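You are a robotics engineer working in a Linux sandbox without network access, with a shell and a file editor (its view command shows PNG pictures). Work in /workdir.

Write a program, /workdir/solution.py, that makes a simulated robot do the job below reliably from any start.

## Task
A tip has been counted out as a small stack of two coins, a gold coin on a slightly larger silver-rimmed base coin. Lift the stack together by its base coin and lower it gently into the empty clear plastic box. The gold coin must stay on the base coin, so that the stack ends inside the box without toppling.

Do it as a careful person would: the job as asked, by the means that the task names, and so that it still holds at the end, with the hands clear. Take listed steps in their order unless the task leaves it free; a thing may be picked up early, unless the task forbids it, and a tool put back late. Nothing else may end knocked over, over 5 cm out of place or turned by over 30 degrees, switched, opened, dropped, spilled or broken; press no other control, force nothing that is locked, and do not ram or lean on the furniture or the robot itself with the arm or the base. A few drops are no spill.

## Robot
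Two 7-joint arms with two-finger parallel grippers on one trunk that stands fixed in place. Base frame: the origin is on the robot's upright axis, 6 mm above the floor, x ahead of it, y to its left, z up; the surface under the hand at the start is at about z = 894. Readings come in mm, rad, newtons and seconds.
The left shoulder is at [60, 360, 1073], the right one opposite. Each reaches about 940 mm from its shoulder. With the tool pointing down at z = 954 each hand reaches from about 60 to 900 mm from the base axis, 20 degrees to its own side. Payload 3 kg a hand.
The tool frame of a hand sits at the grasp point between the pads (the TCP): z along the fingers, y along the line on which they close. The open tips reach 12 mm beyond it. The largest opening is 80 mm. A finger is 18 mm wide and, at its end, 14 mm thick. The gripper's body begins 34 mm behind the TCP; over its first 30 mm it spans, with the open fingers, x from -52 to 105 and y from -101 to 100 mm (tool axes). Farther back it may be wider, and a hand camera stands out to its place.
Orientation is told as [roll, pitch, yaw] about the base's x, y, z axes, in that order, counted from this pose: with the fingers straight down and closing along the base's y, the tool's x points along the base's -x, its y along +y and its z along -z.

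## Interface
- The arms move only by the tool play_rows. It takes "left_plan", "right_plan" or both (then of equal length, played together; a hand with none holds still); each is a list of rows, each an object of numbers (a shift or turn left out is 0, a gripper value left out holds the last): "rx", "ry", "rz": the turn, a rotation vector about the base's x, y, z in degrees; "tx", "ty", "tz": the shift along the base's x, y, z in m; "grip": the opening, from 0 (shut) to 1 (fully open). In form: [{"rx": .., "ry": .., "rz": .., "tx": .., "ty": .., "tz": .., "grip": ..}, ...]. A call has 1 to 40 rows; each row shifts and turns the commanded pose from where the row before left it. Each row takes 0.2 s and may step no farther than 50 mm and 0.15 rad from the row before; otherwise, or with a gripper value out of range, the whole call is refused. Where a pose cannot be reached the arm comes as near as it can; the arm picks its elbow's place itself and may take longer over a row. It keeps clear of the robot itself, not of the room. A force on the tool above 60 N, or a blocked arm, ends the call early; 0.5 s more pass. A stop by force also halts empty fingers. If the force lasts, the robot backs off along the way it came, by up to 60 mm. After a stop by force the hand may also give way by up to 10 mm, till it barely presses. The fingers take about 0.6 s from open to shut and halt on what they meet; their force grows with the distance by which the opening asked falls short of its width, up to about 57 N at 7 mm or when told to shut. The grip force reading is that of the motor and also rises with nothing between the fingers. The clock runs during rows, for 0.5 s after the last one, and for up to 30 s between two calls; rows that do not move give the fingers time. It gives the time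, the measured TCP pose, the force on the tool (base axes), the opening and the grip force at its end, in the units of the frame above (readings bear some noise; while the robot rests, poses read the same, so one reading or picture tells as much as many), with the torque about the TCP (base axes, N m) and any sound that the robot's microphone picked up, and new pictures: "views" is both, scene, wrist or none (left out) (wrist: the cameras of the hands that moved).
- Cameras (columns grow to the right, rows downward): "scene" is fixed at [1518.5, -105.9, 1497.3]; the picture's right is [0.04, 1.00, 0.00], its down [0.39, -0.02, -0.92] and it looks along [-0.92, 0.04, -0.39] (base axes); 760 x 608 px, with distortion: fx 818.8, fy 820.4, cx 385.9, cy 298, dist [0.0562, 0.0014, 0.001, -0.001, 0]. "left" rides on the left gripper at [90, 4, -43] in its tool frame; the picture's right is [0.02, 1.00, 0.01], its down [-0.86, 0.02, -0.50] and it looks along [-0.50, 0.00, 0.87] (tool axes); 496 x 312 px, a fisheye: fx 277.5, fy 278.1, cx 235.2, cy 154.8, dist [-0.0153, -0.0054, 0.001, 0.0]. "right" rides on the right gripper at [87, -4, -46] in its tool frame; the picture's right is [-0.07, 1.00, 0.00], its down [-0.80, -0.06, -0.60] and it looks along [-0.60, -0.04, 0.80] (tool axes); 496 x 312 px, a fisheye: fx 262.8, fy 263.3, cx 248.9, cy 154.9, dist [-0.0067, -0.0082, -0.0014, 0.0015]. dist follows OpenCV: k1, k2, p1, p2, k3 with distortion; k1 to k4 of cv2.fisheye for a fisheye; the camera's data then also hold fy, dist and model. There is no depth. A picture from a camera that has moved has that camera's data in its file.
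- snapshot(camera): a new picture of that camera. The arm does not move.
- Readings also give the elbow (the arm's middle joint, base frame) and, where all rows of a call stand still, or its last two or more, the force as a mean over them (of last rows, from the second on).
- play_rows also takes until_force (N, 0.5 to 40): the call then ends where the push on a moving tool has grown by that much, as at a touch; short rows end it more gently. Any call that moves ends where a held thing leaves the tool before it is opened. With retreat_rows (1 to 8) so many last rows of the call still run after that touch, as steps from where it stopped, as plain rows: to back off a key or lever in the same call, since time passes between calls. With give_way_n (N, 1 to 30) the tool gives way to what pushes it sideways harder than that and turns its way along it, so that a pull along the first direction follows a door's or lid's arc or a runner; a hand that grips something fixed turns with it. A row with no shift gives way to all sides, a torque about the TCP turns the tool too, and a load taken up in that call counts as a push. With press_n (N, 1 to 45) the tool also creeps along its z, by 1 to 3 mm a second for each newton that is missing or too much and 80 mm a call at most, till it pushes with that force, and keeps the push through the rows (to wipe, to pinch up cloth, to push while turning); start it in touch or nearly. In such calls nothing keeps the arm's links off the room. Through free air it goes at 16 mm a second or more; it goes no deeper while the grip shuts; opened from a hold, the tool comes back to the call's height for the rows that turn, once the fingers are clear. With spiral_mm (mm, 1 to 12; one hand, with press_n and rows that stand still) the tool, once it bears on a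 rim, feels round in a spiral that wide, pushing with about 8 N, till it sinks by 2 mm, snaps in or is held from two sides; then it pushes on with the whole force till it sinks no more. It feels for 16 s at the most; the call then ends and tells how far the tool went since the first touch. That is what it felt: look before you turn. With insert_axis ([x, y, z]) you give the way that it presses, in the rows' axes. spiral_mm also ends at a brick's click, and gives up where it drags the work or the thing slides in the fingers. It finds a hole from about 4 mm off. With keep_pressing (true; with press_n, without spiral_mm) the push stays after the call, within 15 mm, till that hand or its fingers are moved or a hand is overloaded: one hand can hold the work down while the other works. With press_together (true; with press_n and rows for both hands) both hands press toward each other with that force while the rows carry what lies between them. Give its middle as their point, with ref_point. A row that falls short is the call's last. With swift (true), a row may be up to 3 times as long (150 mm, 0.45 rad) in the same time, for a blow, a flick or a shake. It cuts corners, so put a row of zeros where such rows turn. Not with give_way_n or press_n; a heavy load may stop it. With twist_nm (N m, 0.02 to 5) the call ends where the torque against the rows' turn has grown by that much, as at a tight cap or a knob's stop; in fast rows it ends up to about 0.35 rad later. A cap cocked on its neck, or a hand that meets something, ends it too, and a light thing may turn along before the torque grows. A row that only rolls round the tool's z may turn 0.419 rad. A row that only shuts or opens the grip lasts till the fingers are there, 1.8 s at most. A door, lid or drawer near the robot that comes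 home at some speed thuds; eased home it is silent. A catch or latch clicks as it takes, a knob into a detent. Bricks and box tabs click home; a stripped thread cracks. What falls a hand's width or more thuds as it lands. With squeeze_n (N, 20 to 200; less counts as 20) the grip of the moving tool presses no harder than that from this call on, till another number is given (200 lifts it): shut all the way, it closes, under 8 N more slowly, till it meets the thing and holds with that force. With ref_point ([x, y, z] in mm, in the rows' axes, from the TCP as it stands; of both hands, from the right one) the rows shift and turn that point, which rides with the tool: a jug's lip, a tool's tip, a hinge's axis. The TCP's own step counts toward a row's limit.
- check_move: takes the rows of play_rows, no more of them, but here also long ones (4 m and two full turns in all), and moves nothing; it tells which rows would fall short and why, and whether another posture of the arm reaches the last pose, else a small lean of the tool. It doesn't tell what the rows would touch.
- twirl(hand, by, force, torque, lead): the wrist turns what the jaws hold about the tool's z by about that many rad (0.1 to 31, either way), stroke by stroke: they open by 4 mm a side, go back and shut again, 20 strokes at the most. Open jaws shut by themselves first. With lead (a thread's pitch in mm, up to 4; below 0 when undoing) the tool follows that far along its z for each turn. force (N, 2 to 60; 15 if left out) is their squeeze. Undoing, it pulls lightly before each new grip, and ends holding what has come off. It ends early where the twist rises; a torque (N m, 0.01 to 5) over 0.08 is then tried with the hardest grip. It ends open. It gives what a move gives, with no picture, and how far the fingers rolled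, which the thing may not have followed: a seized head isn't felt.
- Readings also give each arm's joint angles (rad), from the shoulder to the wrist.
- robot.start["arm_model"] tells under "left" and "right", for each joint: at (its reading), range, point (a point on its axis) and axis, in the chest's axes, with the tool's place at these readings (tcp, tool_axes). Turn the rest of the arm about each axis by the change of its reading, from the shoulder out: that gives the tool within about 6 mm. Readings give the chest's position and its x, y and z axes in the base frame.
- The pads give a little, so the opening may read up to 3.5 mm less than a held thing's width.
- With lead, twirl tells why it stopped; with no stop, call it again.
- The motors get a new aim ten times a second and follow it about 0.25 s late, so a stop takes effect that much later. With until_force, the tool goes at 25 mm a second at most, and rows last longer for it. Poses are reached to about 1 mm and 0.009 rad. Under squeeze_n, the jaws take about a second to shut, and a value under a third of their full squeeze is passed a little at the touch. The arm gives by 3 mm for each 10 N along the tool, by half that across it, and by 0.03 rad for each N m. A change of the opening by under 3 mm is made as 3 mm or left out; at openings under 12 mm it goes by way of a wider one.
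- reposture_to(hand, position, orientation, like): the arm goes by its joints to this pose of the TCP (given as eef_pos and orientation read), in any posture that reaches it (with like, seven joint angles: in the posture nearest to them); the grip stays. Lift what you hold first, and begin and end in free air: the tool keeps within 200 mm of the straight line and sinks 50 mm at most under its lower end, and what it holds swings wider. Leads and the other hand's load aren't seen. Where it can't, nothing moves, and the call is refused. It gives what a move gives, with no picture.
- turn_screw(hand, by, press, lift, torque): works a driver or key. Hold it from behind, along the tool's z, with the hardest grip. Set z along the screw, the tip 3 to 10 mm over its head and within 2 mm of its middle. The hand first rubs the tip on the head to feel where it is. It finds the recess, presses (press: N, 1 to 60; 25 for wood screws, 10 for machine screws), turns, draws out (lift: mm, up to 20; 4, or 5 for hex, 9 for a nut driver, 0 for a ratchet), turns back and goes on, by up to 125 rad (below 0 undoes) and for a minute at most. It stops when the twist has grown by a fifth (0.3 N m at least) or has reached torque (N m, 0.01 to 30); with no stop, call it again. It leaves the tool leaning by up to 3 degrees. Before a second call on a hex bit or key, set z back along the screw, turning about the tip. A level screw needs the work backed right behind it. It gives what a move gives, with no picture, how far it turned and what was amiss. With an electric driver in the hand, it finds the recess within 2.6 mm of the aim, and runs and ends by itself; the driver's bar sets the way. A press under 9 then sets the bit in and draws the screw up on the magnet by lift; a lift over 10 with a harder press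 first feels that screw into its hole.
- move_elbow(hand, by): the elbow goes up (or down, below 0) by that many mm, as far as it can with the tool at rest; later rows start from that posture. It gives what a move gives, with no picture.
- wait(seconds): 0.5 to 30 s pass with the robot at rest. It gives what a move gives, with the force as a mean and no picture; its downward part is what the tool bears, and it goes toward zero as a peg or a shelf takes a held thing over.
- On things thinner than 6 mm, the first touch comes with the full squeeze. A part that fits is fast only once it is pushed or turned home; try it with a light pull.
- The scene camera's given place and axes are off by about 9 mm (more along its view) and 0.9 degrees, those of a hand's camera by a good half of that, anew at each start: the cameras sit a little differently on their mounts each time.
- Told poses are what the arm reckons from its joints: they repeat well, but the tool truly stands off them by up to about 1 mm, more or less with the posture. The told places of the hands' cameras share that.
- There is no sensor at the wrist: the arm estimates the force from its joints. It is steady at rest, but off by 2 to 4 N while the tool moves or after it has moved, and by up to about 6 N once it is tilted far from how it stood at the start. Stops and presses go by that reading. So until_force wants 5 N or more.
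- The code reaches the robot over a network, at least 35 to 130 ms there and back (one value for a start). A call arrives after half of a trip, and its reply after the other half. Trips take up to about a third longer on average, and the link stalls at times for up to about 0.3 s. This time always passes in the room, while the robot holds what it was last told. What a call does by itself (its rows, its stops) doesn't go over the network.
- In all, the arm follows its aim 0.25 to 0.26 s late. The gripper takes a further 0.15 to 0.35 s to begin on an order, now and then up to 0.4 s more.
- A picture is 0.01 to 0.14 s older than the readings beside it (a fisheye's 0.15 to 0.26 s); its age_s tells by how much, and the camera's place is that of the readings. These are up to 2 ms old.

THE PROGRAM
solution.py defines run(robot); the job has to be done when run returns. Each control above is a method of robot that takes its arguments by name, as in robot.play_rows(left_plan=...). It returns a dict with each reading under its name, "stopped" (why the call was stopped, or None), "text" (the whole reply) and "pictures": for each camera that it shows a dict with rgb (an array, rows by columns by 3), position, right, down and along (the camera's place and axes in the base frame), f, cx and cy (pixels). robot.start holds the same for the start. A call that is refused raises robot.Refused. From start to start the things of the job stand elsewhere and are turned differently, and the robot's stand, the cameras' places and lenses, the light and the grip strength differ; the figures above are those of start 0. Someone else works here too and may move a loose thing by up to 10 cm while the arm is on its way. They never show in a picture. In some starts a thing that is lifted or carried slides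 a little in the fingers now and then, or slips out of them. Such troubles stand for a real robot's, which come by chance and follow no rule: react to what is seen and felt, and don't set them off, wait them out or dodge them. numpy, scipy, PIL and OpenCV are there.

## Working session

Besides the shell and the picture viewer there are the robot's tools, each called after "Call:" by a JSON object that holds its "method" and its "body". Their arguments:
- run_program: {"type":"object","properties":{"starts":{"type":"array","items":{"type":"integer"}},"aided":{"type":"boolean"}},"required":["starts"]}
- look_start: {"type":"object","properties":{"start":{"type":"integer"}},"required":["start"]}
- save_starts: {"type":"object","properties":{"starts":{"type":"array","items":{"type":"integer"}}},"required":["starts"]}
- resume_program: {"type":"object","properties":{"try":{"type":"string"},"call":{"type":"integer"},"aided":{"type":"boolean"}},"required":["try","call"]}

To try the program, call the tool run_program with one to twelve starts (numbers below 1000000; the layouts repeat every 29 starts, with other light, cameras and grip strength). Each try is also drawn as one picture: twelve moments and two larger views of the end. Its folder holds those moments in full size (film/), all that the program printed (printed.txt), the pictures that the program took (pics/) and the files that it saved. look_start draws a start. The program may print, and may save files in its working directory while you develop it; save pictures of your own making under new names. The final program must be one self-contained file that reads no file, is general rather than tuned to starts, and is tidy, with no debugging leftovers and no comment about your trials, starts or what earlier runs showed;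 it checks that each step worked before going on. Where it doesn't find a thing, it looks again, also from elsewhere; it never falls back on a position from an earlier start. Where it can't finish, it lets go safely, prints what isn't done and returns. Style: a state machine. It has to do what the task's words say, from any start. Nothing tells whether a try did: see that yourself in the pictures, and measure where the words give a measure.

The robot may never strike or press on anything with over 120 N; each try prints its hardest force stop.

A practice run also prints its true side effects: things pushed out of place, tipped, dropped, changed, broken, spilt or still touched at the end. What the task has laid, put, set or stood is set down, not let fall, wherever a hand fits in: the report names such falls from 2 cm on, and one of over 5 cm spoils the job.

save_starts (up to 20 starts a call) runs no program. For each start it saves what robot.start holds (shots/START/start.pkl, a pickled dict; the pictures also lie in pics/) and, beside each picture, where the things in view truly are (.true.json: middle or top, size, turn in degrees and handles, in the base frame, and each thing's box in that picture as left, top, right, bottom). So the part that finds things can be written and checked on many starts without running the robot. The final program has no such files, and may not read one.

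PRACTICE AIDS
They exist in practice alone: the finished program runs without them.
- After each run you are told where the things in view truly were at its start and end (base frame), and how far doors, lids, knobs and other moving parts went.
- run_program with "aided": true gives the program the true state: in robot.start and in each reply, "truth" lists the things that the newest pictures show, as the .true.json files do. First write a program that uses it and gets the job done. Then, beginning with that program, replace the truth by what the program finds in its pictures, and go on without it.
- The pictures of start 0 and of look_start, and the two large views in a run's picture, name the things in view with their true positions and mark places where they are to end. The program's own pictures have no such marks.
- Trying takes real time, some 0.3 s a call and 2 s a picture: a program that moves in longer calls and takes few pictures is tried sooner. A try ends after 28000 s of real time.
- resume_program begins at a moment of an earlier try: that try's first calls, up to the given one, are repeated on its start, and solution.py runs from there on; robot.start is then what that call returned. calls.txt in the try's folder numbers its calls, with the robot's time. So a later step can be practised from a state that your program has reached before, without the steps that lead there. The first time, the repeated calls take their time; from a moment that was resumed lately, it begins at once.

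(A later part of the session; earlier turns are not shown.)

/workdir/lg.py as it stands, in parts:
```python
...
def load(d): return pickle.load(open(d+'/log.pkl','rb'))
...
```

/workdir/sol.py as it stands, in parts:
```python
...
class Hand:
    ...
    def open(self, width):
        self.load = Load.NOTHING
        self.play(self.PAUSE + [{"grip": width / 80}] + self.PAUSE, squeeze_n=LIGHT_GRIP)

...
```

```bash
cd /workdir && cat src/g_job.py
```

```text
# ------------------------------------------------------------ the state machine

class State(Enum):
    SURVEY = auto()
    DECIDE = auto()
    FIND_GOLD = auto()
    FIND_BOX = auto()
    APPROACH = auto()
    GRIP = auto()
    LIFT = auto()
    CARRY = auto()
    HOVER = auto()
    LOWER = auto()
    RELEASE = auto()
    FINISH = auto()
    # for when something has slipped or been moved
    AFTER_SLIP = auto()
    AFTER_BLOCK = auto()
    GLANCE_FOR_BASE = auto()
    FIND_BASE = auto()
    RESTACK = auto()
    PUT_BACK = auto()
    HAND_OVER = auto()
    MAKE_ROOM = auto()
    RETURN_BOX = auto()
    GIVE_UP = auto()
    END = auto()


class Job:
    """Each state is the method of its name, which returns the next state."""

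    MAX_VISITS = 20
    SEARCH_SPOTS = [np.array([x, y], float) for x in (680, 540) for y in (0, 220, -220)]
    # The hand's turns and heights for a close look at a coin.
    COIN_LOOKS = ((0.7, 190), (-0.7, 135), (0.8, 135), (0.0, 135), (1.3, 150), (-1.3, 150),
                  (0.35, 170), (-0.35, 170), (1.8, 135), (-1.8, 135), (2.3, 150), (-2.3, 150))

    def __init__(self, robot):
        self.robot = robot
        self.hands = [Hand(robot, side) for side in SHOULDERS]
        self.hand = None
        self.counter = ROUGH_COUNTER_Z
        self.views = deque(maxlen=10)       # the latest views from above
        self.gold = self.base = self.box = self.last_box = None
        self.coin_hints, self.box_hints = [], []
        self.aim = None                     # where the fingers go down next
        self.pick_up = None                 # the hand's place and turn at its last grip
        self.tried_yaws = []                # since the last grip that found a coin
        self.apart = False                  # the gold coin is not on the base coin
        self.base_last_seen = None
        self.shaken = False                 # the coins may lie off each other's centre
        self.cross_yaw = None               # the turn for the second of two centring grips
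        self.box_confirmed = self.box_rechecked = False
        self.box_slid = np.zeros(2)         # how far the hand has moved the box
        self.problem = None

    def run(self):
        state, visits = State.SURVEY, Counter()
        while state is not State.END and visits[State.GIVE_UP] < 3:
            if visits[state] >= self.MAX_VISITS and state is not State.DECIDE:
                state = self.fail(f"the step {state.name} came up too often")
            visits[state] += 1
            try:
                state = getattr(self, state.name.lower())()
            except Slipped:
                state = State.GIVE_UP if self.problem else State.AFTER_SLIP
            except (Blocked, self.robot.Refused):
                state = State.GIVE_UP if self.problem else State.AFTER_BLOCK
        if self.problem:
            print(f"Not done: the coins are not seen stacked in the box; {self.problem}.")
        else:
            print("Done: the coins lie stacked in the box.")

    # The plain way

    def survey(self):
        """Guess from the first pictures where things are, and take the hand that reaches them."""
        pictures = self.robot.start["pictures"]
        self.views.extend(View(pictures[hand.side], hand.mount) for hand in self.hands)
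        views = [*self.views, View(pictures["scene"])]
        ahead, half = np.array([600.0, 0.0]), 330
        discs = [[(disc.xy, disc.roundness ** 4)
                  for disc in find_discs(view, ahead, half, self.counter + STACK_TOP)]
                 for view in views]
        boxes = [[(box.xy, box.score ** 3)
                  for box in find_boxes(view, ahead, half, self.counter, free_height=True)]
                 for view in views]
        self.coin_hints, self.box_hints = self.best_agreed(discs), self.best_agreed(boxes)
        self.take_hand(self.best_hand(self.coin_hints + self.box_hints or [ahead]))
        return State.DECIDE

    def decide(self):
        """Choose the next step by what the hand holds and what is known."""
        load = self.hand.load
        if load is Load.NOTHING and not self.gold:
            return State.FIND_GOLD
        if self.apart and not self.base:
            return State.GLANCE_FOR_BASE if load is Load.GOLD else State.FIND_BASE
        if not self.box:
            return State.FIND_BOX
        if load is Load.NOTHING:
            return self.decide_pick_up()
        goal = self.base if self.apart else self.box
        if self.spare_reach(self.hand, goal.xy) < 0:
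            return State.HAND_OVER
        return State.CARRY if self.box.distance(goal.xy) < 0 else State.RESTACK

    def decide_pick_up(self):
        if self.box.distance(self.gold.xy) < 0:
            return State.RETURN_BOX if length(self.box_slid) > 30 else State.FINISH
        goal = self.base if self.apart else self.box
        for places in ([self.gold.xy, goal.xy], [self.gold.xy]):
            if self.spare_reach(self.hand, places) > 0:
                return State.MAKE_ROOM if self.hemmed_in() else State.APPROACH
            if self.spare_reach(self.best_hand(places), places) > 0:
                self.take_hand(self.best_hand(places))
                return self.look_again(self.gold.xy)
        return self.fail("they are out of reach")

    def find_gold(self):
        self.gold, self.box = self.search_coin(GOLD_RADIUS), None
        if not self.gold:
            return self.fail("the gold coin can't be found")
        if self.pick_up is None:
            self.counter = self.gold.place[2] - STACK_TOP
        offset = self.gold.base_offset()
        if offset is not None:
            self.apart = length(offset) > BASE_RADIUS
            self.base = Coin(at_height(self.gold.xy + offset, self.gold.place[2] - 1), [])
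        return State.DECIDE

    def find_box(self):
        """Take for the box only what shows as one from two sides."""
        for spot in self.box_hints + self.SEARCH_SPOTS:
            first = self.look_from(spot, 200, -0.4)
            guesses = find_boxes(first, spot, 180, self.counter, free_height=True)
            for guess in [guess for guess in guesses if shows_box(first, guess)][:2]:
                views = [self.look_from(guess.xy, 170, 0.4), first]
                options = find_boxes(views[0], guess.xy, 120, guess.foot)[:2] + [guess]
                box = max((refine_box(views, option, free_height=True) for option in options),
                          key=lambda option: option.score)
                if box.score > 0.3 and all(shows_box(view, box) for view in views):
                    self.note_box(box)
                    return State.DECIDE
        return self.fail("the box can't be found")

    def approach(self):
        """Bring the open fingers down over the gold coin, checking that it is still there."""
        hand, shift, wanted_yaw = self.hand, np.zeros(2), self.cross_yaw
        if self.base and length(self.base.xy - self.gold.xy) < 55:
            offset = self.base.xy - self.gold.xy
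            if self.apart:      # keep the fingers off the base coin
                wanted_yaw = bearing(offset)
            else:               # let them push the coins into line
                shift, wanted_yaw, self.shaken = offset / 2, bearing(offset) + np.pi / 2, True
        yaw = self.yaw_beside_box(self.gold.xy, wanted_yaw)
        self.tried_yaws.append(yaw)
        self.travel(self.gold.xy + shift, TRAVEL_HEIGHT, yaw)
        hand.open(40 + 2 * length(shift))
        for height in (TRAVEL_HEIGHT - STACK_TOP, 65, 26):
            hand.sink_to(self.gold.xy + shift, self.gold.place[2] + height)
            view = hand.look()
            disc = measure_disc(view, self.gold.xy, self.gold.place[2])
            if disc and length(disc.xy - self.gold.xy) > 6:
                return self.look_again(disc.xy)
            if disc and not disc.glare and disc.roundness > 0.8:
                self.gold = hand.locate(self.gold.sightings + [disc], disc.place[2]) or self.gold
        self.aim = self.gold.xy + shift
        still_there = disc or shows_gold(view, self.gold.place)
        return State.GRIP if still_there else self.look_again(self.aim)

    def grip(self):
        """Shut the fingers with their tips on the surface; the opening tells what they hold."""
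        hand = self.hand
        top = self.gold.place[2]
        due = top - GOLD_THICK - BASE_THICK + TIP
        hand.touch_down(self.aim, due, doubt=12)
        self.pick_up, error = (hand.xy, hand.z, hand.yaw), hand.z - due
        hand.shut(FIRM_GRIP)
        if hand.load is Load.STACK and not hand.calibrated:
            hand.calibrated = bool(hand.locate(self.gold.sightings, top + error, z_spread=0.3))
            self.note_box(refine_box(self.box.views, self.box, free_height=True))
        if hand.load is not Load.NOTHING:
            as_expected = self.apart == (hand.load is Load.GOLD)
            self.apart = hand.load is Load.GOLD
            self.tried_yaws, self.cross_yaw, self.box_rechecked = [], None, False
            if self.shaken and not self.apart:
                self.shaken, self.cross_yaw = False, hand.yaw + np.pi / 2
            elif as_expected:
                return State.LIFT
        hand.open(40)
        return self.look_again(hand.xy)

    def lift(self):
        self.travel(self.hand.xy, CARRY_HEIGHT, self.hand.yaw)
        return State.DECIDE

    def carry(self):
        """Stop short of the box, so that only a load that is still whole goes over it."""
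        hand = self.hand
        aim, yaw = self.way_into_box()
        share = np.mean(self.box.distance(np.linspace(hand.xy, aim)) > 30)
        if share > 0.2:
            self.travel(hand.xy + share * (aim - hand.xy), CARRY_HEIGHT, yaw)
        return State.HOVER

    def hover(self):
        """Hold the load over the box, and check that the box still stands there."""
        self.box_confirmed = False
        self.aim, yaw = self.way_into_box()
        self.travel(self.aim, CARRY_HEIGHT, yaw, views="wrist")
        view = self.hand.look(CloseView)
        seen = refine_box([view], self.box.shifted(best_shift(view, self.box)), step=0.8)
        if length(seen.xy - self.box.xy) < 7 and seen.score > 0.15:
            views = [view, *self.box.views[-2:]]
            self.box = refine_box(views, self.box, step=0.8, free_height=True)
            self.box_confirmed = True
        elif shows_box(view, seen):
            self.note_box(seen)
            return self.look_again()
        elif not self.box_rechecked:
            self.box, self.box_rechecked = None, True
            return self.look_again()
        if self.apart:
            self.base = self.base_in_box(view) or self.base
        self.aim, yaw = self.way_into_box()
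        if abs(yaw - self.hand.yaw) > 0.06 or length(self.aim - self.hand.xy) > 4:
            self.travel(self.aim, CARRY_HEIGHT, yaw)
        return State.LOWER

    def lower(self):
        """Go down into the box until the hand's body meets the rim."""
        hand, deepest = self.hand, self.box.rim - PALM
        if self.box_confirmed:
            hand.move(self.aim, deepest + 6, hand.yaw, stride=10)
        hand.touch_down(self.aim, deepest, doubt=3)
        return State.RELEASE

    def release(self):
        """Let go with the coins level, so that they land flat and stay together."""
        self.hand.level()
        self.hand.open(30)
        self.apart = False
        return self.look_again(self.hand.xy)

    def finish(self):
        if self.apart:
            return self.fail("the gold coin lies in it, but not on the base coin")
        self.withdraw()
        return State.END

    # Recoveries

    def after_slip(self):
        """Take the coins to be apart until a look shows otherwise."""
        self.shaken = self.apart = True
        return self.look_again(self.hand.xy)

    def after_block(self):
        self.box = None
        return self.look_again()

    def glance_for_base(self):
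        """Unless the base coin shows in the box, free the hand for a search."""
        hand = self.hand
        self.base = self.box and self.base_in_box(hand.look())
        if not self.base:
            return State.PUT_BACK
        self.aim = self.base.xy
        fits = np.interp(hand.yaw, YAWS, finger_gaps(self.box, self.aim)) > 2
        return State.LOWER if fits and hand.z < self.box.rim else State.DECIDE

    def find_base(self):
        """A base coin that shows nowhere may be under the gold coin after all."""
        self.base = self.search_coin(CORE_RADIUS, not_at=self.gold.xy)
        if self.base:
            self.base_last_seen = self.base.xy
        elif self.base_last_seen is None or length(self.base_last_seen - self.gold.xy) < 20:
            self.apart = False
        else:
            return self.fail("the base coin can't be found")
        return State.DECIDE

    def restack(self):
        """Lay the gold coin back on the base coin."""
        yaw = self.yaw_beside_box(self.base.xy)
        if yaw is None:
            return State.PUT_BACK
        self.travel(self.base.xy, CARRY_HEIGHT, yaw, views="wrist")
        base = self.spot_base(self.hand.look(), self.base.xy, 15, self.base.place[2]) or self.base
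        self.set_down(base.xy, base.place[2] + TIP)
        self.shaken, self.apart, self.base_last_seen = True, False, None
        return self.look_again(base.xy)

    def put_back(self):
        """Free the hand by laying its load down where it was picked up."""
        xy, z, yaw = self.pick_up
        self.travel(xy, CARRY_HEIGHT, yaw)
        self.set_down(xy, z)
        return self.look_again(xy)

    def hand_over(self):
        """Lay the load down on a bare spot that both hands reach."""
        grid = square_grid((560, 0), 150, 5)
        bare = ndimage.distance_transform_edt(
            ~clutter(self.views, at_height(grid, self.counter)), sampling=5)
        reach = [hand.spare_reach(grid, self.counter + TRAVEL_HEIGHT) for hand in self.hands]
        from_pick_up = length(grid - self.pick_up[0])
        off_pad_edge = np.maximum(40 - from_pick_up, from_pick_up - 105)
        room = np.min([bare - 40, self.box.distance(grid) - 70, off_pad_edge, *reach], 0)
        xy = grid[np.unravel_index(room.argmax(), room.shape)]
        yaw = self.yaw_beside_box(xy)
        if room.max() < 0 or yaw is None or not self.reachable(self.box.xy):
            return self.fail("the box is out of reach")
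        self.travel(xy, CARRY_HEIGHT, yaw)
        self.set_down(xy, self.counter + TIP + 3)
        return self.look_again(xy)

    def make_room(self):
        """Slide the box away from a coin that has fallen too near it for the hand."""
        box, xy = self.box, self.hemmed_in().xy
        coins = np.array([coin.xy for coin in (self.gold, self.base)
                          if coin and box.distance(coin.xy) > 0])
        kept_off = np.minimum(box.distance(coins), BASE_RADIUS + 8) - 0.5
        turn_costs = self.turn_costs(xy)

        def cost(shift):
            way = [box.shifted(shift * share) for share in (0.1, 0.3, 0.6, 1)]
            if (any((step.distance(coins) < kept_off).any() for step in way)
                    or self.spare_reach(self.hand, way[-1].xy) < 0):
                return np.inf
            ground = clutter(self.views, at_height(way[-1].floor(), box.foot)).mean()
            best_turn = np.min(turn_costs[box_gaps(way[-1], xy) > 12], initial=np.inf)
            return best_turn + length(shift) / 30 + 60 * ground

        shift = min((distance * way for distance in (25, 45, 65, 85, 110)
                     for way in heading(np.arange(24) * np.pi / 12)), key=cost)
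        if cost(shift) == np.inf:
            return self.fail("a coin lies too near the box for the hand")
        self.slide_box(shift)
        return self.look_again(self.gold.xy)

    def return_box(self):
        self.slide_box(-self.box_slid)
        return self.look_again(self.box_hints[0])

    def give_up(self):
        if self.hand.load is not Load.NOTHING:
            self.put_back()
        self.withdraw()
        return State.END

    # What is known

    def fail(self, problem):
        self.problem = problem
        return State.GIVE_UP

    def note_box(self, box):
        self.box = self.last_box = box
        self.box_hints, self.counter = [box.xy], box.foot

    def hint_at(self, xy):
        """Make this the first place to look for a coin."""
        self.coin_hints = [xy] + [old for old in self.coin_hints if length(old - xy) > 80][:1]

    def look_again(self, xy=None):
        if xy is not None:
            self.hint_at(xy)
        self.gold = self.base = None
        return State.DECIDE

    def spare_reach(self, hand, places):
        return np.min(hand.spare_reach(np.array(places), self.counter + TRAVEL_HEIGHT))

    def best_hand(self, places):
        return max(self.hands, key=lambda hand: self.spare_reach(hand, places))

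    def reachable(self, xy, slack=0):
        return self.spare_reach(self.best_hand(xy), xy) > -slack

    def best_agreed(self, finds):
        """From each view's (place, weight) pairs, a list of the place that they back the most."""
        def backing(xy):
            return sum(max((weight / (1 + (length(xy - place) / 50) ** 2)
                            for place, weight in found), default=0) for found in finds)

        places = [xy for found in finds for xy, _ in found if self.reachable(xy, slack=40)]
        return sorted(places, key=backing)[-1:]

    def hemmed_in(self):
        """A coin so close beside the box that the hand can't get down to it, or None."""
        coins = [self.gold, self.base] if self.apart else [self.gold]
        return next((coin for coin in coins if self.box.distance(coin.xy) > 0
                     and self.yaw_beside_box(coin.xy) is None), None)

    def veiled(self, xy, yaw):
        """Whether a hand over this place, turned so, would see it through the box."""
        sight_line = xy - np.linspace(0, 50, 6)[:, None] * heading(yaw)
        distances = self.last_box.distance(sight_line) if self.last_box else [0]
        return distances[0] > 0 and min(distances[1:]) < GOLD_RADIUS

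    # Looking

    def look_from(self, xy, height, yaw):
        self.travel(self.hand.within_reach(xy, self.counter + height), height, yaw, views="wrist")
        self.views.append(self.hand.look())
        return self.views[-1]

    def search_coin(self, radius, not_at=None):
        """Look from one place after another for the coin with a yellow disc of this radius."""
        hinted = [(spot, yaw) for yaw in (0.0, 0.8) for spot in self.coin_hints]
        for spot, yaw in hinted + [(spot, -0.3) for spot in self.SEARCH_SPOTS]:
            view = self.look_from(spot, SURVEY_HEIGHT, yaw)
            discs = [disc for disc in find_discs(view, spot, 220, self.counter + STACK_TOP - 2)
                     if -3 < disc.radius - radius < 1.5 and self.reachable(disc.xy, slack=40)
                     and (not_at is None or length(disc.xy - not_at) > GOLD_RADIUS)]
            discs.sort(key=lambda disc: length(disc.xy - spot) / 400 - disc.roundness)
            for disc in discs[:2]:
                coin = self.examine(disc)
                if coin and coin.has_radius(radius):
                    self.hint_at(coin.xy)
                    return coin
        return None

    def examine(self, first):
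        """Look at a disc from several sides: the coin that it is, or None."""
        hand = self.hand
        needed, half = (3, 12) if hand.calibrated else (4, 35)
        sightings, place, misses = [] if first.glare else [first], first.place, 0
        for yaw, height in sorted(self.COIN_LOOKS, key=lambda look: self.veiled(first.xy, look[0])):
            if misses > len(sightings) + 1 or not hand.can_turn(place[:2], yaw):
                continue
            discs = find_discs(self.look_from(place[:2], height, yaw), place[:2], half, place[2])
            disc = min(discs, key=lambda disc: length(disc.place - place), default=None)
            if disc is None or disc.glare:
                misses += 1
                continue
            sightings.append(disc)
            coin = hand.locate(sightings, first.place[2])
            if coin is None or len(sightings) == needed:
                return coin
            place = coin.place
        return None

    def base_in_box(self, view):
        base = self.spot_base(view, self.box.xy, BOX_HALF, self.box.foot + BOX_WALL + BASE_THICK)
        return base if base and self.box.distance(base.xy) < 0 else None

    def spot_base(self, view, xy, half, z):
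        """The base coin as one view shows it, or None."""
        for disc in find_discs(view, xy, half, z):
            coin = Coin(disc.place, [disc])
            if disc.roundness > 0.75 and coin.has_radius(CORE_RADIUS):
                self.base_last_seen = coin.xy
                self.hint_at(coin.xy)
                return coin
        return None

    # Moving

    def take_hand(self, hand):
        if self.hand:
            self.withdraw()
        self.hand = hand
        next(other for other in self.hands if other is not hand).park()

    def travel(self, xy, height, yaw, views="none"):
        self.hand.move(xy, self.counter + height, yaw, self.counter + CARRY_HEIGHT, views=views)

    def withdraw(self):
        xy = self.hand.within_reach(self.hand.xy, self.counter + SURVEY_HEIGHT)
        self.travel(xy, SURVEY_HEIGHT, 0.0)

    def set_down(self, xy, z):
        """Lower the load until it rests, with the TCP at about z, and let go of it."""
        self.hand.touch_down(xy, z, doubt=7)
        self.hand.open(36)

    def slide_box(self, shift):
        """Take the box by the nearest of its whole walls, and slide it over the counter."""
        hand, box = self.hand, self.box
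        walls = box.xy + BOX_HALF * heading(box.yaw + np.arange(1, 4) * np.pi / 2)
        wall = max(walls, key=lambda xy: self.spare_reach(hand, xy))
        yaws = wrapped(bearing(wall - box.xy) + np.array([-0.5, 0.5]) * np.pi, 2 * np.pi)
        self.travel(wall, TRAVEL_HEIGHT, min(yaws[hand.can_turn(wall, yaws)], key=abs))
        hand.open(24)
        hand.sink_to(wall, box.rim - 8)
        hand.shut(LIGHT_GRIP)
        start = hand.xy
        try:
            hand.move(start + shift, hand.z, hand.yaw, stride=6)
        finally:
            self.note_box(box.shifted(hand.xy - start))
            self.box, self.box_slid = None, self.box_slid + hand.xy - start
            hand.open(24)

    def turn_costs(self, xy):
        """For each of YAWS, how ill it suits a hand that goes down to the counter here."""
        costs = np.abs(YAWS) + sum(weight * crowding(self.views, xy, self.counter + height)
                                   for height, weight in ((TIP + PALM, 0.5), (80, 0.1)))
        return np.where(self.hand.can_turn(xy, YAWS), costs, np.inf)

    def yaw_beside_box(self, xy, wanted_yaw=None):
        """The turn at which the hand best gets down to the counter here, or None."""
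        gaps = box_gaps(self.box, xy)
        costs = self.turn_costs(xy) + np.where(gaps > 5, np.maximum(20 - gaps, 0) / 2, np.inf)
        for yaw in self.tried_yaws:
            costs += 3 * np.cos(YAWS - yaw) ** 2
        if wanted_yaw is not None:
            costs += 6 * np.abs(wrapped(YAWS - wanted_yaw, np.pi))
        return YAWS[costs.argmin()] if costs.min() < np.inf else None

    def way_into_box(self):
        """The place and turn for the fingers: at the box's middle, or over a base coin in it."""
        box, hand = self.box, self.hand
        for aim in np.linspace(self.base.xy if self.apart else box.xy, box.xy, 20):
            gaps = np.where(hand.can_turn(aim, YAWS), finger_gaps(box, aim), -np.inf)
            if gaps.max() > 2:
                break
        costs = (np.abs(YAWS - hand.yaw) - 4 * np.minimum(gaps, 7)
                 + 0.1 * crowding(self.views, aim, box.rim - 10))
        return aim, YAWS[costs.argmin()]


def run(robot):
    Job(robot).run()
```

```bash
cd /workdir && ls && cat exp_wall.py && cat drops4.py
```

```text
__pycache__
arm.py
att.py
build.sh
collect.py
data.py
dev.sh
dropbody.py
drops.py
drops2.py
drops3.py
drops4.py
droptest.py
ed.py
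exp_deep.py
exp_drop.py
exp_hold.py
exp_in.py
exp_wall.py
exp_wall_v031.py
expbase.py
harness.py
holds.py
inj.py
inj_pics.py
land.py
lev.py
lev2.py
lg.py
lib0.py
logit.py
mont.py
mounts.pkl
phase.py
phase2.py
pics
pv.py
replay.py
runs
shots
smoke.py
sol.py
solution.py
src
src_corner
src_v13
src_v14
src_v15
src_v16
start0
t_box.py
t_box2.py
t_coin.py
t_over.py
t_pad.py
t_sep.py
t_v.py
tilt.py
tl.py
tr.py
trc.py
up.py
v
Z={'tx':0.}
wrap=lambda y:(y+110)%180-110
class W:
    def __init__(s,robot):
        s.K={}; s.upd(robot.start); s.a=Arm(robot,'left'); s.robot=robot
    def upd(s,r):
        s.seen=set()
        for n in('two euro coin','fifty cent coin','note box','receipt pad'):
            t=truth(r,n) if r.get('truth') else None
            if t: s.K[n[0]]=t; s.seen.add(n[0])
        LOG.clear(); return r
    C=property(lambda s:np.array(s.K['t']['centre'][:2],float))
    G=property(lambda s:np.array(s.K['f' if 'f' in s.K else 't']['centre'][:2],float))
    B=property(lambda s:np.array(s.K['n']['centre'][:2],float))
    def topple(s):
        a=s.a; o=Arm(s.robot,'right'); o.go([380,-480,1250]); a.last=o.last
        T=s.T=s.K['n']['foot_top_z'][0]
        for p in (s.C,s.B,s.C,s.B): s.upd(a.go([*p,T+150],0,hold=6,views='wrist'))
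        opts=[]
        for k in (1,2,3):
            h=s.K['n']['yaw']+90*k
            for sg in (1,-1):
                yaw=(h+90*sg+180)%360-180
                if abs((yaw+180-s.K['n']['yaw']+180)%360-180)>45: opts.append((abs(yaw),yaw,h))
        _,yaw,h=min(opts); hd=lambda d:np.array([np.cos(np.radians(d)),np.sin(np.radians(d))])
        p=s.B+45*hd(h)
        a.go([*p,T+130],yaw,grip=24,hold=3); a.go([*p,T+66],yaw,step=10,hold=1)
        a.play([{'grip':0},Z],squeeze_n=60)
        a.go([*p,T+150],yaw,step=15)
        q=np.array([530.,-40])+45*hd(h+90-yaw)
        a.go([*q,T+150],90)
        R=Rot.from_euler('zx',[90,-75],degrees=True)
        a.go([*q,T+120],R,hold=1)
        a.go([*q,T+68],R,step=5,until_force=12);
        a.play([{'grip':.3},Z,Z])
        a.go(a.pos+[0,70,5],R,step=8); a.go(a.pos+[0,0,100],R); a.go([*q,T+230],90)
        s.upd(a.go([*q,T+230],0,hold=1,views='wrist'));
        s.S=s.K['n']['foot_top_z'][1]
    def over(s,p,z,yaw,op=None):
        a=s.a
        if np.linalg.norm(a.pos[:2]-p)>25 and (a.pos[2]<s.S+8 or z<s.S+8):
            a.go([*a.pos[:2],s.S+35]); a.go([*p,s.S+35],yaw)
        elif a.pos[2]<z-3: a.go([*a.pos[:2],z])
        return a.go([*p,z],yaw,grip=op,hold=1)
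    def pick(s,p,yaw,op=36,k='t',sq=20,up=0):
        a=s.a; z=s.K[k]['foot_top_z'][0]+12
        if abs(z-12-s.S)<5: z=s.S+12
        s.over(p,z+9,yaw,op)
        for _ in range(4):
            a.go([*p,z-4],yaw,step=1.2,until_force=5)
            if a.pos[2]<z+1.8: break
        s.z0=a.pos[2]
        for _ in range(3):
            if up and abs(s.z0+up-a.pos[2])>.25: a.play([{'tz':(s.z0+up-a.pos[2])/1000},Z])
        s.zg=a.pos[2]; s.fz=a.g('wrist_force')[2]
        if sq<0: return a.play([{'grip':-sq/80},Z],squeeze_n=200)
        return a.play([{'grip':0},Z],squeeze_n=sq)
    def letgo(s,views='none'):
        s.upd(s.a.play([{'grip':.45},Z,{'tz':.010},Z],views=views))
    def lookup(s):
        s.a.go([*s.a.pos[:2],s.S+120],grip=40)
        s.upd(s.a.go([*s.a.pos[:2],s.S+130],RNG.uniform(-30,30),hold=1,views='wrist'))
    def restore(s):
        a=s.a
        for _ in range(8):
            if not {'t','f'}<=s.seen: s.lookup()
            d=s.G-s.C; n=np.linalg.norm(d); ang=np.degrees(np.arctan2(d[1],d[0]))
            zt,zf=s.K['t']['centre'][2],s.K['f']['centre'][2]
            for k,p in(('t',s.C),('f',s.G)):
                if s.K[k]['centre'][2]<s.S-5 and not 85<np.abs(p-s.B).max()<250: return False
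            standing=[k for k in 'tf' if 45<s.K[k]['tilt']<135]
            if standing:
                p=np.array(s.K[standing[0]]['centre']); y=RNG.uniform(-90,70); u=np.array([np.cos(np.radians(y)),np.sin(np.radians(y))])
                s.over(p[:2]-28*u,p[2]+30,y,10); a.go([*a.pos[:2],p[2]+18]); a.go([*p[:2],p[2]+18],step=5); s.letgo('wrist')
            elif zf<zt and n<24:
                s.pick(s.C-d/max(n,1)*4,wrap(ang)); s.over(s.G-d/max(n,1)*32,zt+20,wrap(ang)); a.go([*a.pos[:2],zt+6],step=1.5,until_force=5); s.letgo('wrist')
            elif n>11:
                y=wrap(ang)
                if zf<s.S-5: e=s.G-s.B; y=0 if abs(e[0])>abs(e[1]) else -90*np.sign(e[1])
                s.pick(s.G+d/n*(4 if n<26 else 0),y,k='f')
                s.upd(a.go([*a.pos[:2],a.pos[2]+15],step=10,hold=1,views='wrist'))
                q=s.C+a.pos[:2]-s.G
                s.over(q,zt+22,y); a.go([*q,zt+8],step=1.5,until_force=5); s.letgo('wrist')
            elif n>3:
                s.pick((s.C+s.G)/2,wrap(ang+90),36+n); s.letgo('wrist')
            else: return True
        return False
RNG=np.random.default_rng(SEED)
def run(robot):
    try: run2(robot)
    except robot.Refused as e: print(e)
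def run2(robot):
    x=W(robot); out=[]
    for _ in range(3):
        if x.K['n']['tilt']<80: x.topple()
    if x.K['n']['tilt']<80: return
    t0=time.time(); top=x.S; empty=0; T=[]
    for yaw in (-40,25):
        x.a.go([600,100,top+100],yaw)
        for _ in range(10):
            x.a.go([RNG.uniform(520,680),RNG.uniform(-60,200),top+RNG.uniform(50,130)]); T.append(x.a.g('orientation'))
    x.a.go([*x.B,top+100],0); pickle.dump(T,open('T.pkl','wb'))
    for i,cond in enumerate(CONDS):
        c=dict(DEFAULT,**cond); name=' '.join(f'{k}={v}' for k,v in cond.items())
        if c['hand']!=x.a.side:
            a=x.a; a.go([*a.pos[:2],top+100]); a.go([380,480 if a.side=='left' else -480,1250],0)
            x.a=Arm(robot,c['hand']); x.a.last=a.last; x.upd(x.a.go([*x.B,top+100],0,hold=1,views='wrist'))
        a=x.a
        if i and not x.restore(): print('lost',x.K['t'],x.K['f']); break
        yaw=0
        if i and (c['cross'] or np.linalg.norm(x.G-x.C)>2.1): x.pick((x.C+x.G)/2+[np.clip((550-x.B[0])/20,-1.5,1.5),0],-88); x.letgo()
        x.pick(x.C+[c['gx'],0],yaw,sq=c['sq'],up=c['up']); z0=x.z0; Rg=a.rot; lg=np.degrees(a.g('orientation')[:2])
        if not i: a.go([*a.pos[:2],top+60]); x.upd(a.go([*x.B,top+60],hold=3,views='wrist'))
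        S,B=(top,x.B) if c['on']=='wall' else (x.T+6,np.array(x.K['r']['centre'][:2]))
        th=RNG.uniform(0,2*np.pi); D=B+c['dx']*np.array([np.cos(th),np.sin(th)])+RNG.uniform(-1,1,2); h=c['h']+RNG.uniform(0,3.5)
        x.over(D,S+12+h,None)
        th=RNG.uniform(0,2*np.pi); want=c['t']*np.array([np.cos(th),np.sin(th)])
        def tilt():
            n=(a.rot*Rg.inv()).apply([0,0,1.]); return np.degrees([-n[1],n[0]])
        if c['ease']: a.play([Z,Z],squeeze_n=20)
        hist=[tilt()]
        for _ in range(0):
            if np.linalg.norm(hist[-1])<0.15: break
            a.play([{'rx':-float(hist[-1][0]),'ry':-float(hist[-1][1])},Z,Z]); hist.append(tilt())
        x.upd(a.play([Z],views='wrist'))
        pre=dict(w=float(a.g('grip_width')),F=float(a.g('grip_force')),off=(x.G-x.C).tolist(),c=(x.C-B).tolist(),g=(x.C-a.pos[:2]).tolist(),z=a.pos[2]-S,z0=z0-S,zc=x.K['t']['centre'][2]-S,lean=np.degrees(a.g('orientation')[:2]).tolist(),tilt=x.K['t']['tilt'])
        c0=x.C; t=a.last['t']
        x.upd(a.play([{'grip':c['op']/80},Z,Z],views='wrist',**({'squeeze_n':c['rel']} if c['rel'] else {})))
        pre.update(hist=np.array(hist),want=want,after=tilt(),lg=lg,up=x.zg-z0,fz=x.fz)
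        empty=empty+1 if pre['w']<20 else 0
        if empty>3 or not 495<x.B[0]<640: break
        if not {'t','f'}<=x.seen: x.lookup()
        out.append((name,pre,(x.G-x.C).tolist(),(x.C-c0).tolist(),x.K['f']['tilt'],x.K['t']['tilt']))
        pickle.dump(out,open('drops.pkl','wb'))
    print(len(out),'drops',time.time()-t0)
DEFAULT=dict(ease=0,up=0,rel=0,t=0,hand='left',on='wall',cross=1,dx=0,gx=0,h=37,tilt=0,sq=20,op=30,v='wrist')
import pickle,sys,numpy as np,collections
D=collections.defaultdict(lambda:collections.defaultdict(list))
for d in sys.argv[1:]:
    for c,pre,off,sh,tf,tt in pickle.load(open(d+'/drops.pkl','rb')):
        if pre['w']>23.3 and np.hypot(*pre['off'])<3.2 and pre['zc']>15: D[c][d].append(np.hypot(*off))
for c,v in sorted(D.items()):
    a=np.concatenate(list(v.values()))
    print('%-22s'%c,'n %d >2.5: %d >9: %d  '%(len(a),(a>2.5).sum(),(a>9).sum()),' | '.join(''.join('.' if o<1.5 else ',' if o<2.5 else 'o' if o<9 else 'X' for o in v[d]) for d in sys.argv[1:]))
```

```bash
cd /workdir && cat lib0.py; python - <<'E'
import pickle,glob,numpy as np
np.set_printoptions(precision=4,suppress=True,linewidth=160)
for f in sorted(glob.glob('runs/038_*/T.pkl')):
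    T=pickle.load(open(f,'rb')); print(f); print(np.array(T).T if not isinstance(T,dict) else T)
E
```

```text
import numpy as np, pickle, time
from scipy.spatial.transform import Rotation as Rot
LOG=[]
R0=np.diag([-1.,1,-1])
class Arm:
    def __init__(s,robot,side):
        s.r=robot; s.side=side; s.last=robot.start
    def g(s,k): return np.array(s.last[s.side+'_'+k])
    @property
    def pos(s): return s.g('eef_pos')
    @property
    def rot(s): return Rot.from_euler('xyz',s.g('orientation'))
    def play(s,rows,tag='',**k):
        s.last=s.r.play_rows(**{s.side+'_plan':rows},**k)
        LOG.append((tag,s.side,s.last))
        return s.last
    def go(s,p,rot=None,grip=None,step=40,hold=0,tag='',**k):
        d=np.array(p,float)-s.pos
        if rot is None: rv=np.zeros(3)
        else:
            if np.isscalar(rot): rot=Rot.from_euler('z',rot,degrees=True)
            rv=(rot*s.rot.inv()).as_rotvec()
        n=int(max(1,np.ceil(np.linalg.norm(d)/step),np.ceil(np.linalg.norm(rv)/0.14)))
        n=min(n,40-hold)
        row=dict(zip(('tx','ty','tz','rx','ry','rz'),map(float,np.r_[d/1000/n,np.degrees(rv)/n])))
        if grip is not None: row['grip']=grip/80
        return s.play([dict(row) for _ in range(n)]+[{'tx':0.}]*hold,tag=tag+' ->'+str(np.round(p,1)),**k)
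def truth(rep,name):
    for t in (rep['truth']['things'] if isinstance(rep['truth'],dict) else rep['truth']):
        if t['name']==name: return t
runs/038_start123/T.pkl
[[-0.003  0.    -0.002 -0.002 -0.002 -0.005 -0.002 -0.002  0.    -0.005  0.009  0.004  0.009  0.004  0.004  0.009  0.003  0.009  0.004  0.004]
 [-0.004 -0.001 -0.003 -0.003 -0.002 -0.003 -0.001 -0.003 -0.003 -0.002 -0.002 -0.002 -0.002 -0.002  0.    -0.002 -0.002 -0.001 -0.002  0.   ]
 [-0.7   -0.698 -0.7   -0.7   -0.7   -0.702 -0.7   -0.7   -0.698 -0.7    0.44   0.44   0.44   0.438  0.438  0.44   0.44   0.439  0.439  0.438]]
runs/038_start6445/T.pkl
[[-0.002  0.002 -0.002  0.     0.    -0.004  0.     0.     0.    -0.003  0.    -0.002 -0.002  0.    -0.002 -0.002 -0.003  0.002  0.    -0.002]
 [-0.004 -0.001 -0.003  0.    -0.005 -0.003 -0.002 -0.002 -0.002 -0.002 -0.002 -0.001 -0.001 -0.001  0.    -0.001  0.    -0.001 -0.002  0.   ]
 [-0.7   -0.698 -0.7   -0.698 -0.698 -0.7   -0.698 -0.698 -0.698 -0.7    0.437  0.435  0.435  0.435  0.435  0.435  0.433  0.436  0.435  0.435]]
runs/038_start6474/T.pkl
[[-0.002 -0.002 -0.003 -0.003 -0.004 -0.005 -0.003 -0.002 -0.003 -0.007  0.007  0.004  0.007  0.005  0.004  0.005  0.004  0.005  0.004  0.003]
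 [ 0.011  0.005  0.002  0.007  0.004  0.003  0.005  0.003  0.003  0.007 -0.002 -0.002 -0.002 -0.001  0.    -0.002 -0.002 -0.002 -0.002 -0.002]
 [-0.697 -0.693 -0.695 -0.694 -0.695 -0.696 -0.695 -0.693 -0.695 -0.694  0.437  0.437  0.436  0.436  0.434  0.436  0.436  0.436  0.436  0.435]]
runs/038_start6503/T.pkl
[[-0.007 -0.002 -0.004 -0.004 -0.005 -0.005 -0.005 -0.002 -0.004 -0.007  0.003  0.     0.    -0.003  0.     0.003 -0.004  0.003 -0.002 -0.004]
 [-0.002  0.    -0.003  0.003  0.     0.     0.     0.    -0.002  0.002 -0.003 -0.004 -0.004 -0.002 -0.003 -0.004 -0.002 -0.003 -0.003 -0.002]
 [-0.702 -0.7   -0.702 -0.702 -0.7   -0.7   -0.7   -0.7   -0.7   -0.703  0.442  0.44   0.44   0.44   0.44   0.441  0.438  0.441  0.44   0.438]]
```

```bash
cd /workdir && cat dev.sh build.sh harness.py inj_pics.py lev2.py att.py ed.py; ls runs/*/log.pkl | wc -l; ls runs/*/log.pkl | sed 's/_start.*//' | uniq -c; cat replay.py
```

```text
sh build.sh; cat sol.py harness.py $1 > solution.py; python smoke.py 2>&1 | tail -4; python -m pyflakes sol.py 2>/dev/null
cat src/*.py > sol.py


# ---- development harness (not part of the final program)
import pickle, traceback, time
def _wrap(job, log):
    for st in State:
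        n = st.name.lower()
        if hasattr(job, n):
            def mk(f, n):
                def g():
                    log.append(('state', n, None))
                    try: return f()
                    finally:
                        h = job.hand
                        log.append(('after', n, dict(gold=job.gold and job.gold.place.copy(), base=job.base and job.base.place.copy(), box=job.box and (job.box.pose, job.box.score), counter=job.counter, side=h and h.side, mount=h and h.mount.copy(), pos=h and h.reading('eef_pos'), yaw=h and h.yaw, w=h and h.reading('grip_width'), t=h and h.reply['t'], hints=(list(job.coin_hints), list(job.box_hints)))))
                return g
            setattr(job, n, mk(getattr(job, n), n))
class _Robot:
    def __init__(s, r, log): s.r, s.log, s.start, s.Refused = r, log, r.start, r.Refused
    def play_rows(s, **k):
        try: r = s.r.play_rows(**k)
        except s.Refused as e: print('REFUSED', e); raise
        s.log.append(('call', k, r)); return r
def run(robot):
    log = [('start', None, robot.start)]
    job = Job(_Robot(robot, log))
    if 'inject' in globals(): inject(job, log)
    _wrap(job, log)
    try: job.run()
    finally:
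        pickle.dump(log, open('log.pkl', 'wb'))
        ab = dict(survey='S', decide='', find_gold='g', find_base='e', find_box='b', lift='U', hover='H', approach='A', grip='G', carry='C', lower='L', release='R', finish='F')
        print(''.join(ab.get(n, '[%s]' % n) for k, n, _ in log if k == 'state'))
def inject(job, log):
    R = job.robot
    f = R.play_rows
    def g(**k):
        cur = [n for kk, n, _ in log if kk == 'state'][-1]
        if cur in ('grip', 'lift', 'lower', 'release'): k['views'] = 'wrist'
        return f(**k)
    R.play_rows = g
    rel = job.release
    def release():
        rel(); job.look_from(job.hand.xy, 135, job.hand.yaw); return State.END
    job.release = release
import pickle,sys,numpy as np
from lib0 import truth
from scipy.spatial.transform import Rotation as R
np.set_printoptions(precision=2,suppress=True,linewidth=200)
for d in sys.argv[1:]:
    print(d); cur='';g=None;q0=None
    for k,a,r in pickle.load(open(d+'/log.pkl','rb')):
        if k=='state': cur=a
        if k=='call' and cur in('grip','lift','hover','lower','release'):
            s='left' if 'left_plan' in a else 'right'; A=R.from_euler('xyz',r[s+'_orientation'])
            if cur=='grip': g=A
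            p=np.array(r[s+'_eef_pos']); T=''
            for n in('two euro coin','fifty cent coin','note box'):
                t=r.get('truth') and truth(r,n)
                if t: T+=' %s%s t%g'%(n[0],(np.array(t['centre'])-p).round(1) if n[0]!='n' else '',t['tilt'])
            print(cur[:3],np.degrees((A*g.inv()).apply([0,0,1])[:2]),'z%.1f f%.0f w%.1f F%.0f'%(p[2],r[s+'_wrist_force'][2],r[s+'_grip_width'],r[s+'_grip_force']),T)
import pickle,sys,numpy as np
from scipy.spatial.transform import Rotation as R
f=lambda v:'['+' '.join('%3.0f'%x for x in v)+']'
for d in sys.argv[1:]:
    L=pickle.load(open(d+'/log.pkl','rb')); print(d); cur=''
    C={s:R.from_euler('xyz',L[0][2][s+'_orientation']) for s in('left','right')}
    for k,a,r in L:
        if k=='state': cur=a
        if k=='call':
            s='left' if 'left_plan' in a else 'right'; A=R.from_euler('xyz',r[s+'_orientation']); tot=np.zeros(6)
            for w in a[s+'_plan']:
                v=np.array([w.get(x,0) for x in('rx','ry','rz','tx','ty','tz')],float); tot+=v
                C[s]=R.from_rotvec(v[:3],degrees=True)*C[s]
            t=lambda X:(lambda n:1000*np.array([-n[1],n[0]]))(X.apply([0,0,1.]))
            print(cur[:7].ljust(7),'ask',f(np.radians(tot[:3])*1000),'d%3.0f'%(1000*np.linalg.norm(tot[3:])),'cmd',f(t(C[s])),'is',f(t(A)),'S' if r['stopped'] else '')
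def sub(f,a,b):
    f='src/'+f; s=open(f).read(); assert s.count(a)==1,(f,a,s.count(a)); open(f,'w').write(s.replace(a,b))
def between(f,a,b,new):
    f='src/'+f; s=open(f).read(); assert s.count(a)==1,(a,s.count(a)); i=s.index(a); j=s.index(b,i+1); open(f,'w').write(s[:i]+new+s[j:]); return s[i:j]
71
     12 runs/005
      3 runs/009
      2 runs/010
      6 runs/013
      6 runs/014
      6 runs/020
      4 runs/022
      4 runs/023
     12 runs/024
      4 runs/032
      8 runs/033
      4 runs/036
import pickle,sys,numpy as np
from lg import load
import sol
np.set_printoptions(precision=1,suppress=True,linewidth=200)
class Stop(BaseException): pass
class R:
    class Refused(Exception): pass
    def __init__(s,d,upto=None):
        L=load(d); s.start=L[0][2]; s.calls=[r for k,_,r in L if k=='call'][:upto]; s.n=0
    def play_rows(s,**k):
        if s.n>=len(s.calls): raise Stop
        s.n+=1; return s.calls[s.n-1]
def job(d,until):
    j=sol.Job(R(d))
    def stop(): raise Stop
    setattr(j,until,stop)
    try: j.run()
    except Stop: pass
    return j
if __name__=='__main__':
  for d in sys.argv[1:]:
    j=job(d,'carry'); b=j.box
    c=sol.crowding(j.views,b.xy,b.rim-10); g=sol.finger_gaps(b,b.xy)
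    idx=[i for i in range(1,len(g)-1) if g[i]>=g[i-1] and g[i]>g[i+1] and g[i]>4]
    print(d,b.xy,[(int(np.degrees(sol.YAWS[i])),round(float(g[i]),1),round(float(c[i]),1)) for i in idx])
```

```bash
cd /workdir && cat src/d_coin.py
```

```text
# --------------------------------------------------------- finding the coins

@dataclass
class Disc:
    """A round yellow patch: the gold coin, or the middle of the base coin."""
    view: View
    place: np.ndarray
    pixel: np.ndarray
    radius: float
    roundness: float        # the share of the outline that lies on the circle
    level: float            # the yellowness at the outline
    glare: bool

    @property
    def xy(self):
        return self.place[:2]


@dataclass
class Coin:
    """A coin's top, as worked out from several sightings."""
    place: np.ndarray
    sightings: list

    @property
    def xy(self):
        return self.place[:2]

    def outlines(self):
        """The sightings measured anew, at the coin's place and with the corrected camera."""
        discs = [measure_disc(disc.view, self.xy, self.place[2]) for disc in self.sightings]
        return [disc for disc in discs if disc]

    def has_radius(self, radius):
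        radii = [disc.radius for disc in self.outlines()]
        return bool(radii) and -1.9 < np.median(radii) - radius < 1.0

    def base_offset(self):
        """From this gold coin to the base coin, if that shows under or beside it; else None."""
        offsets = [core_offset(disc) for disc in self.outlines()]
        shown = [offset for offset in offsets if offset is not None]
        return np.median(shown, 0) if 2 * len(shown) > len(offsets) else None


def fit_circle(points, tolerance):
    """Centre, radius and share of points of the circle that most of an outline lies on."""
    def through(chosen):
        a, b, c = np.linalg.lstsq(at_height(2 * chosen, 1.0), (chosen ** 2).sum(1), rcond=None)[0]
        return np.array([a, b]), np.sqrt(max(c + a * a + b * b, 0))

    def near(centre, radius):
        return np.abs(length(points - centre) - radius) < tolerance

    count = len(points)
    triples = [(n + gap * np.arange(3)) % count
               for gap in (count // 3, count // 5) for n in range(0, count, 2)]
    inliers = max((near(*through(points[triple])) for triple in triples), key=np.sum)
    centre, radius = through(points[inliers])
    return centre, radius, near(centre, radius).mean()


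def measure_disc(view, xy, z):
    """The round yellow patch about this place, or None."""
    origin = view.pose()[0]
    slant = (xy - origin[:2]) / (origin[2] - z)
    pixel_size = length(at_height(xy, z) - origin) / view.picture["f"]
    spokes = heading(np.arange(48) * np.pi / 24)
    radii = np.arange(0, 22, 0.2)
    for _ in range(3):
        pixels = view.project(at_height(xy + spokes[:, None] * radii[:, None], z))
        if not view.shows(pixels[:, radii < GOLD_RADIUS], 1).all():
            return None
        brightness, yellow, _ = np.moveaxis(view.sample(view.tones, pixels), -1, 0)
        inside, around = yellow[:, radii < 8], np.median(yellow[:, radii > 17])
        contrast = np.median(inside) - around
        if contrast < 0.12:
            return None
        level = around + contrast / 2
        beyond = (yellow < level) & (radii > 6)
        beyond[:, -1] = True
        reach = radii[beyond.argmax(1)] - np.abs(spokes @ slant) * GOLD_THICK / 2
        shift, radius, roundness = fit_circle(spokes * reach[:, None], 0.4 + 0.4 * pixel_size)
        if not 7 < radius < 15.5:
            return None
        xy = xy + shift
    shade = np.percentile(view.tones[..., 0], 75) - np.median(brightness[:, radii > 17])
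    if roundness < 0.5 or shade > 1.0:
        return None
    glare = np.percentile(yellow[:, radii < radius - 2.5], 3) < around + 0.6 * contrast
    place = at_height(xy, z)
    return Disc(view, place, view.project(place), radius, roundness, level, glare)


def shows_gold(view, place):
    """Whether most of a coin's area here is yellow, even if glare or shade spoil its outline."""
    offsets = square_grid((0, 0), 22, 0.5)
    yellow = view.sample(view.tones, view.project(place + at_height(offsets, 0.0)))[..., 1]
    around = np.median(yellow[length(offsets) > 17])
    return np.mean(yellow[length(offsets) < 11] > around + 0.1) > 0.7


def disc_kernel(radius, size):
    return (length(square_grid((0, 0), size, 1)) <= radius).astype(np.float32)


def find_discs(view, centre, half, z):
    """The coin-sized yellow discs within `half` of `centre`, the roundest first."""
    step = 1.5
    grid = square_grid(centre, half + 20, step)
    pixels = view.project(at_height(grid, z))
    yellow = view.sample(view.tones, pixels)[..., 1]
    kernel = disc_kernel(8 / step, 6)
    soft = blurred(yellow, 1.5)
    ring = [np.roll(soft, np.round(spoke * 18 / step).astype(int), (0, 1))
            for spoke in heading(np.arange(12) * np.pi / 6)]
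    score = cv2.filter2D(yellow, -1, kernel / kernel.sum()) - np.sort(ring, 0)[-4] - 0.1
    score *= view.shows(pixels) & (np.abs(grid - centre).max(-1) <= half)
    discs = []
    for cell in peaks(score, 9, 25):
        disc = measure_disc(view, grid[cell], z)
        if disc and all(length(disc.xy - other.xy) > 8 for other in discs):
            discs.append(disc)
    return sorted(discs, key=lambda disc: -disc.roundness)


def core_offset(gold):
    """From the gold disc to a base coin's yellow middle that shows near it, or None."""
    step = 0.5
    offsets = square_grid((0, 0), 56, step)
    pixels = gold.view.project(gold.place + at_height(offsets, 0.0))
    yellow = gold.view.sample(gold.view.tones, pixels)[..., 1]
    votes = np.where(yellow > gold.level, 1.0, -1.0) * (length(offsets) > gold.radius + 1.5)
    area = cv2.filter2D(votes, -1, disc_kernel(CORE_RADIUS / step, 20)) * step ** 2
    area *= length(offsets) < 45
    return offsets[np.unravel_index(area.argmax(), area.shape)] if area.max() > 12 else None


def triangulate(discs, z, z_spread, mount, mount_spread):
    """The coin's place, the camera's mount error and the worst misfit among the sightings."""
    sizes = [length(d.place - d.view.pose()[0]) / d.view.picture["f"] for d in discs]

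    def misfits(guess):
        return np.array([(disc.view.project(guess[:3], guess[3:]) - disc.pixel) * size
                         for disc, size in zip(discs, sizes)])

    def residuals(guess):
        priors = np.r_[(guess[2] - z) / z_spread, (guess[3:] - mount) / mount_spread]
        return np.r_[misfits(guess).ravel() / 0.4, priors]

    fit = least_squares(residuals, np.r_[discs[-1].place, mount], x_scale="jac").x
    return fit[:3], fit[3:], length(misfits(fit)).max()
```

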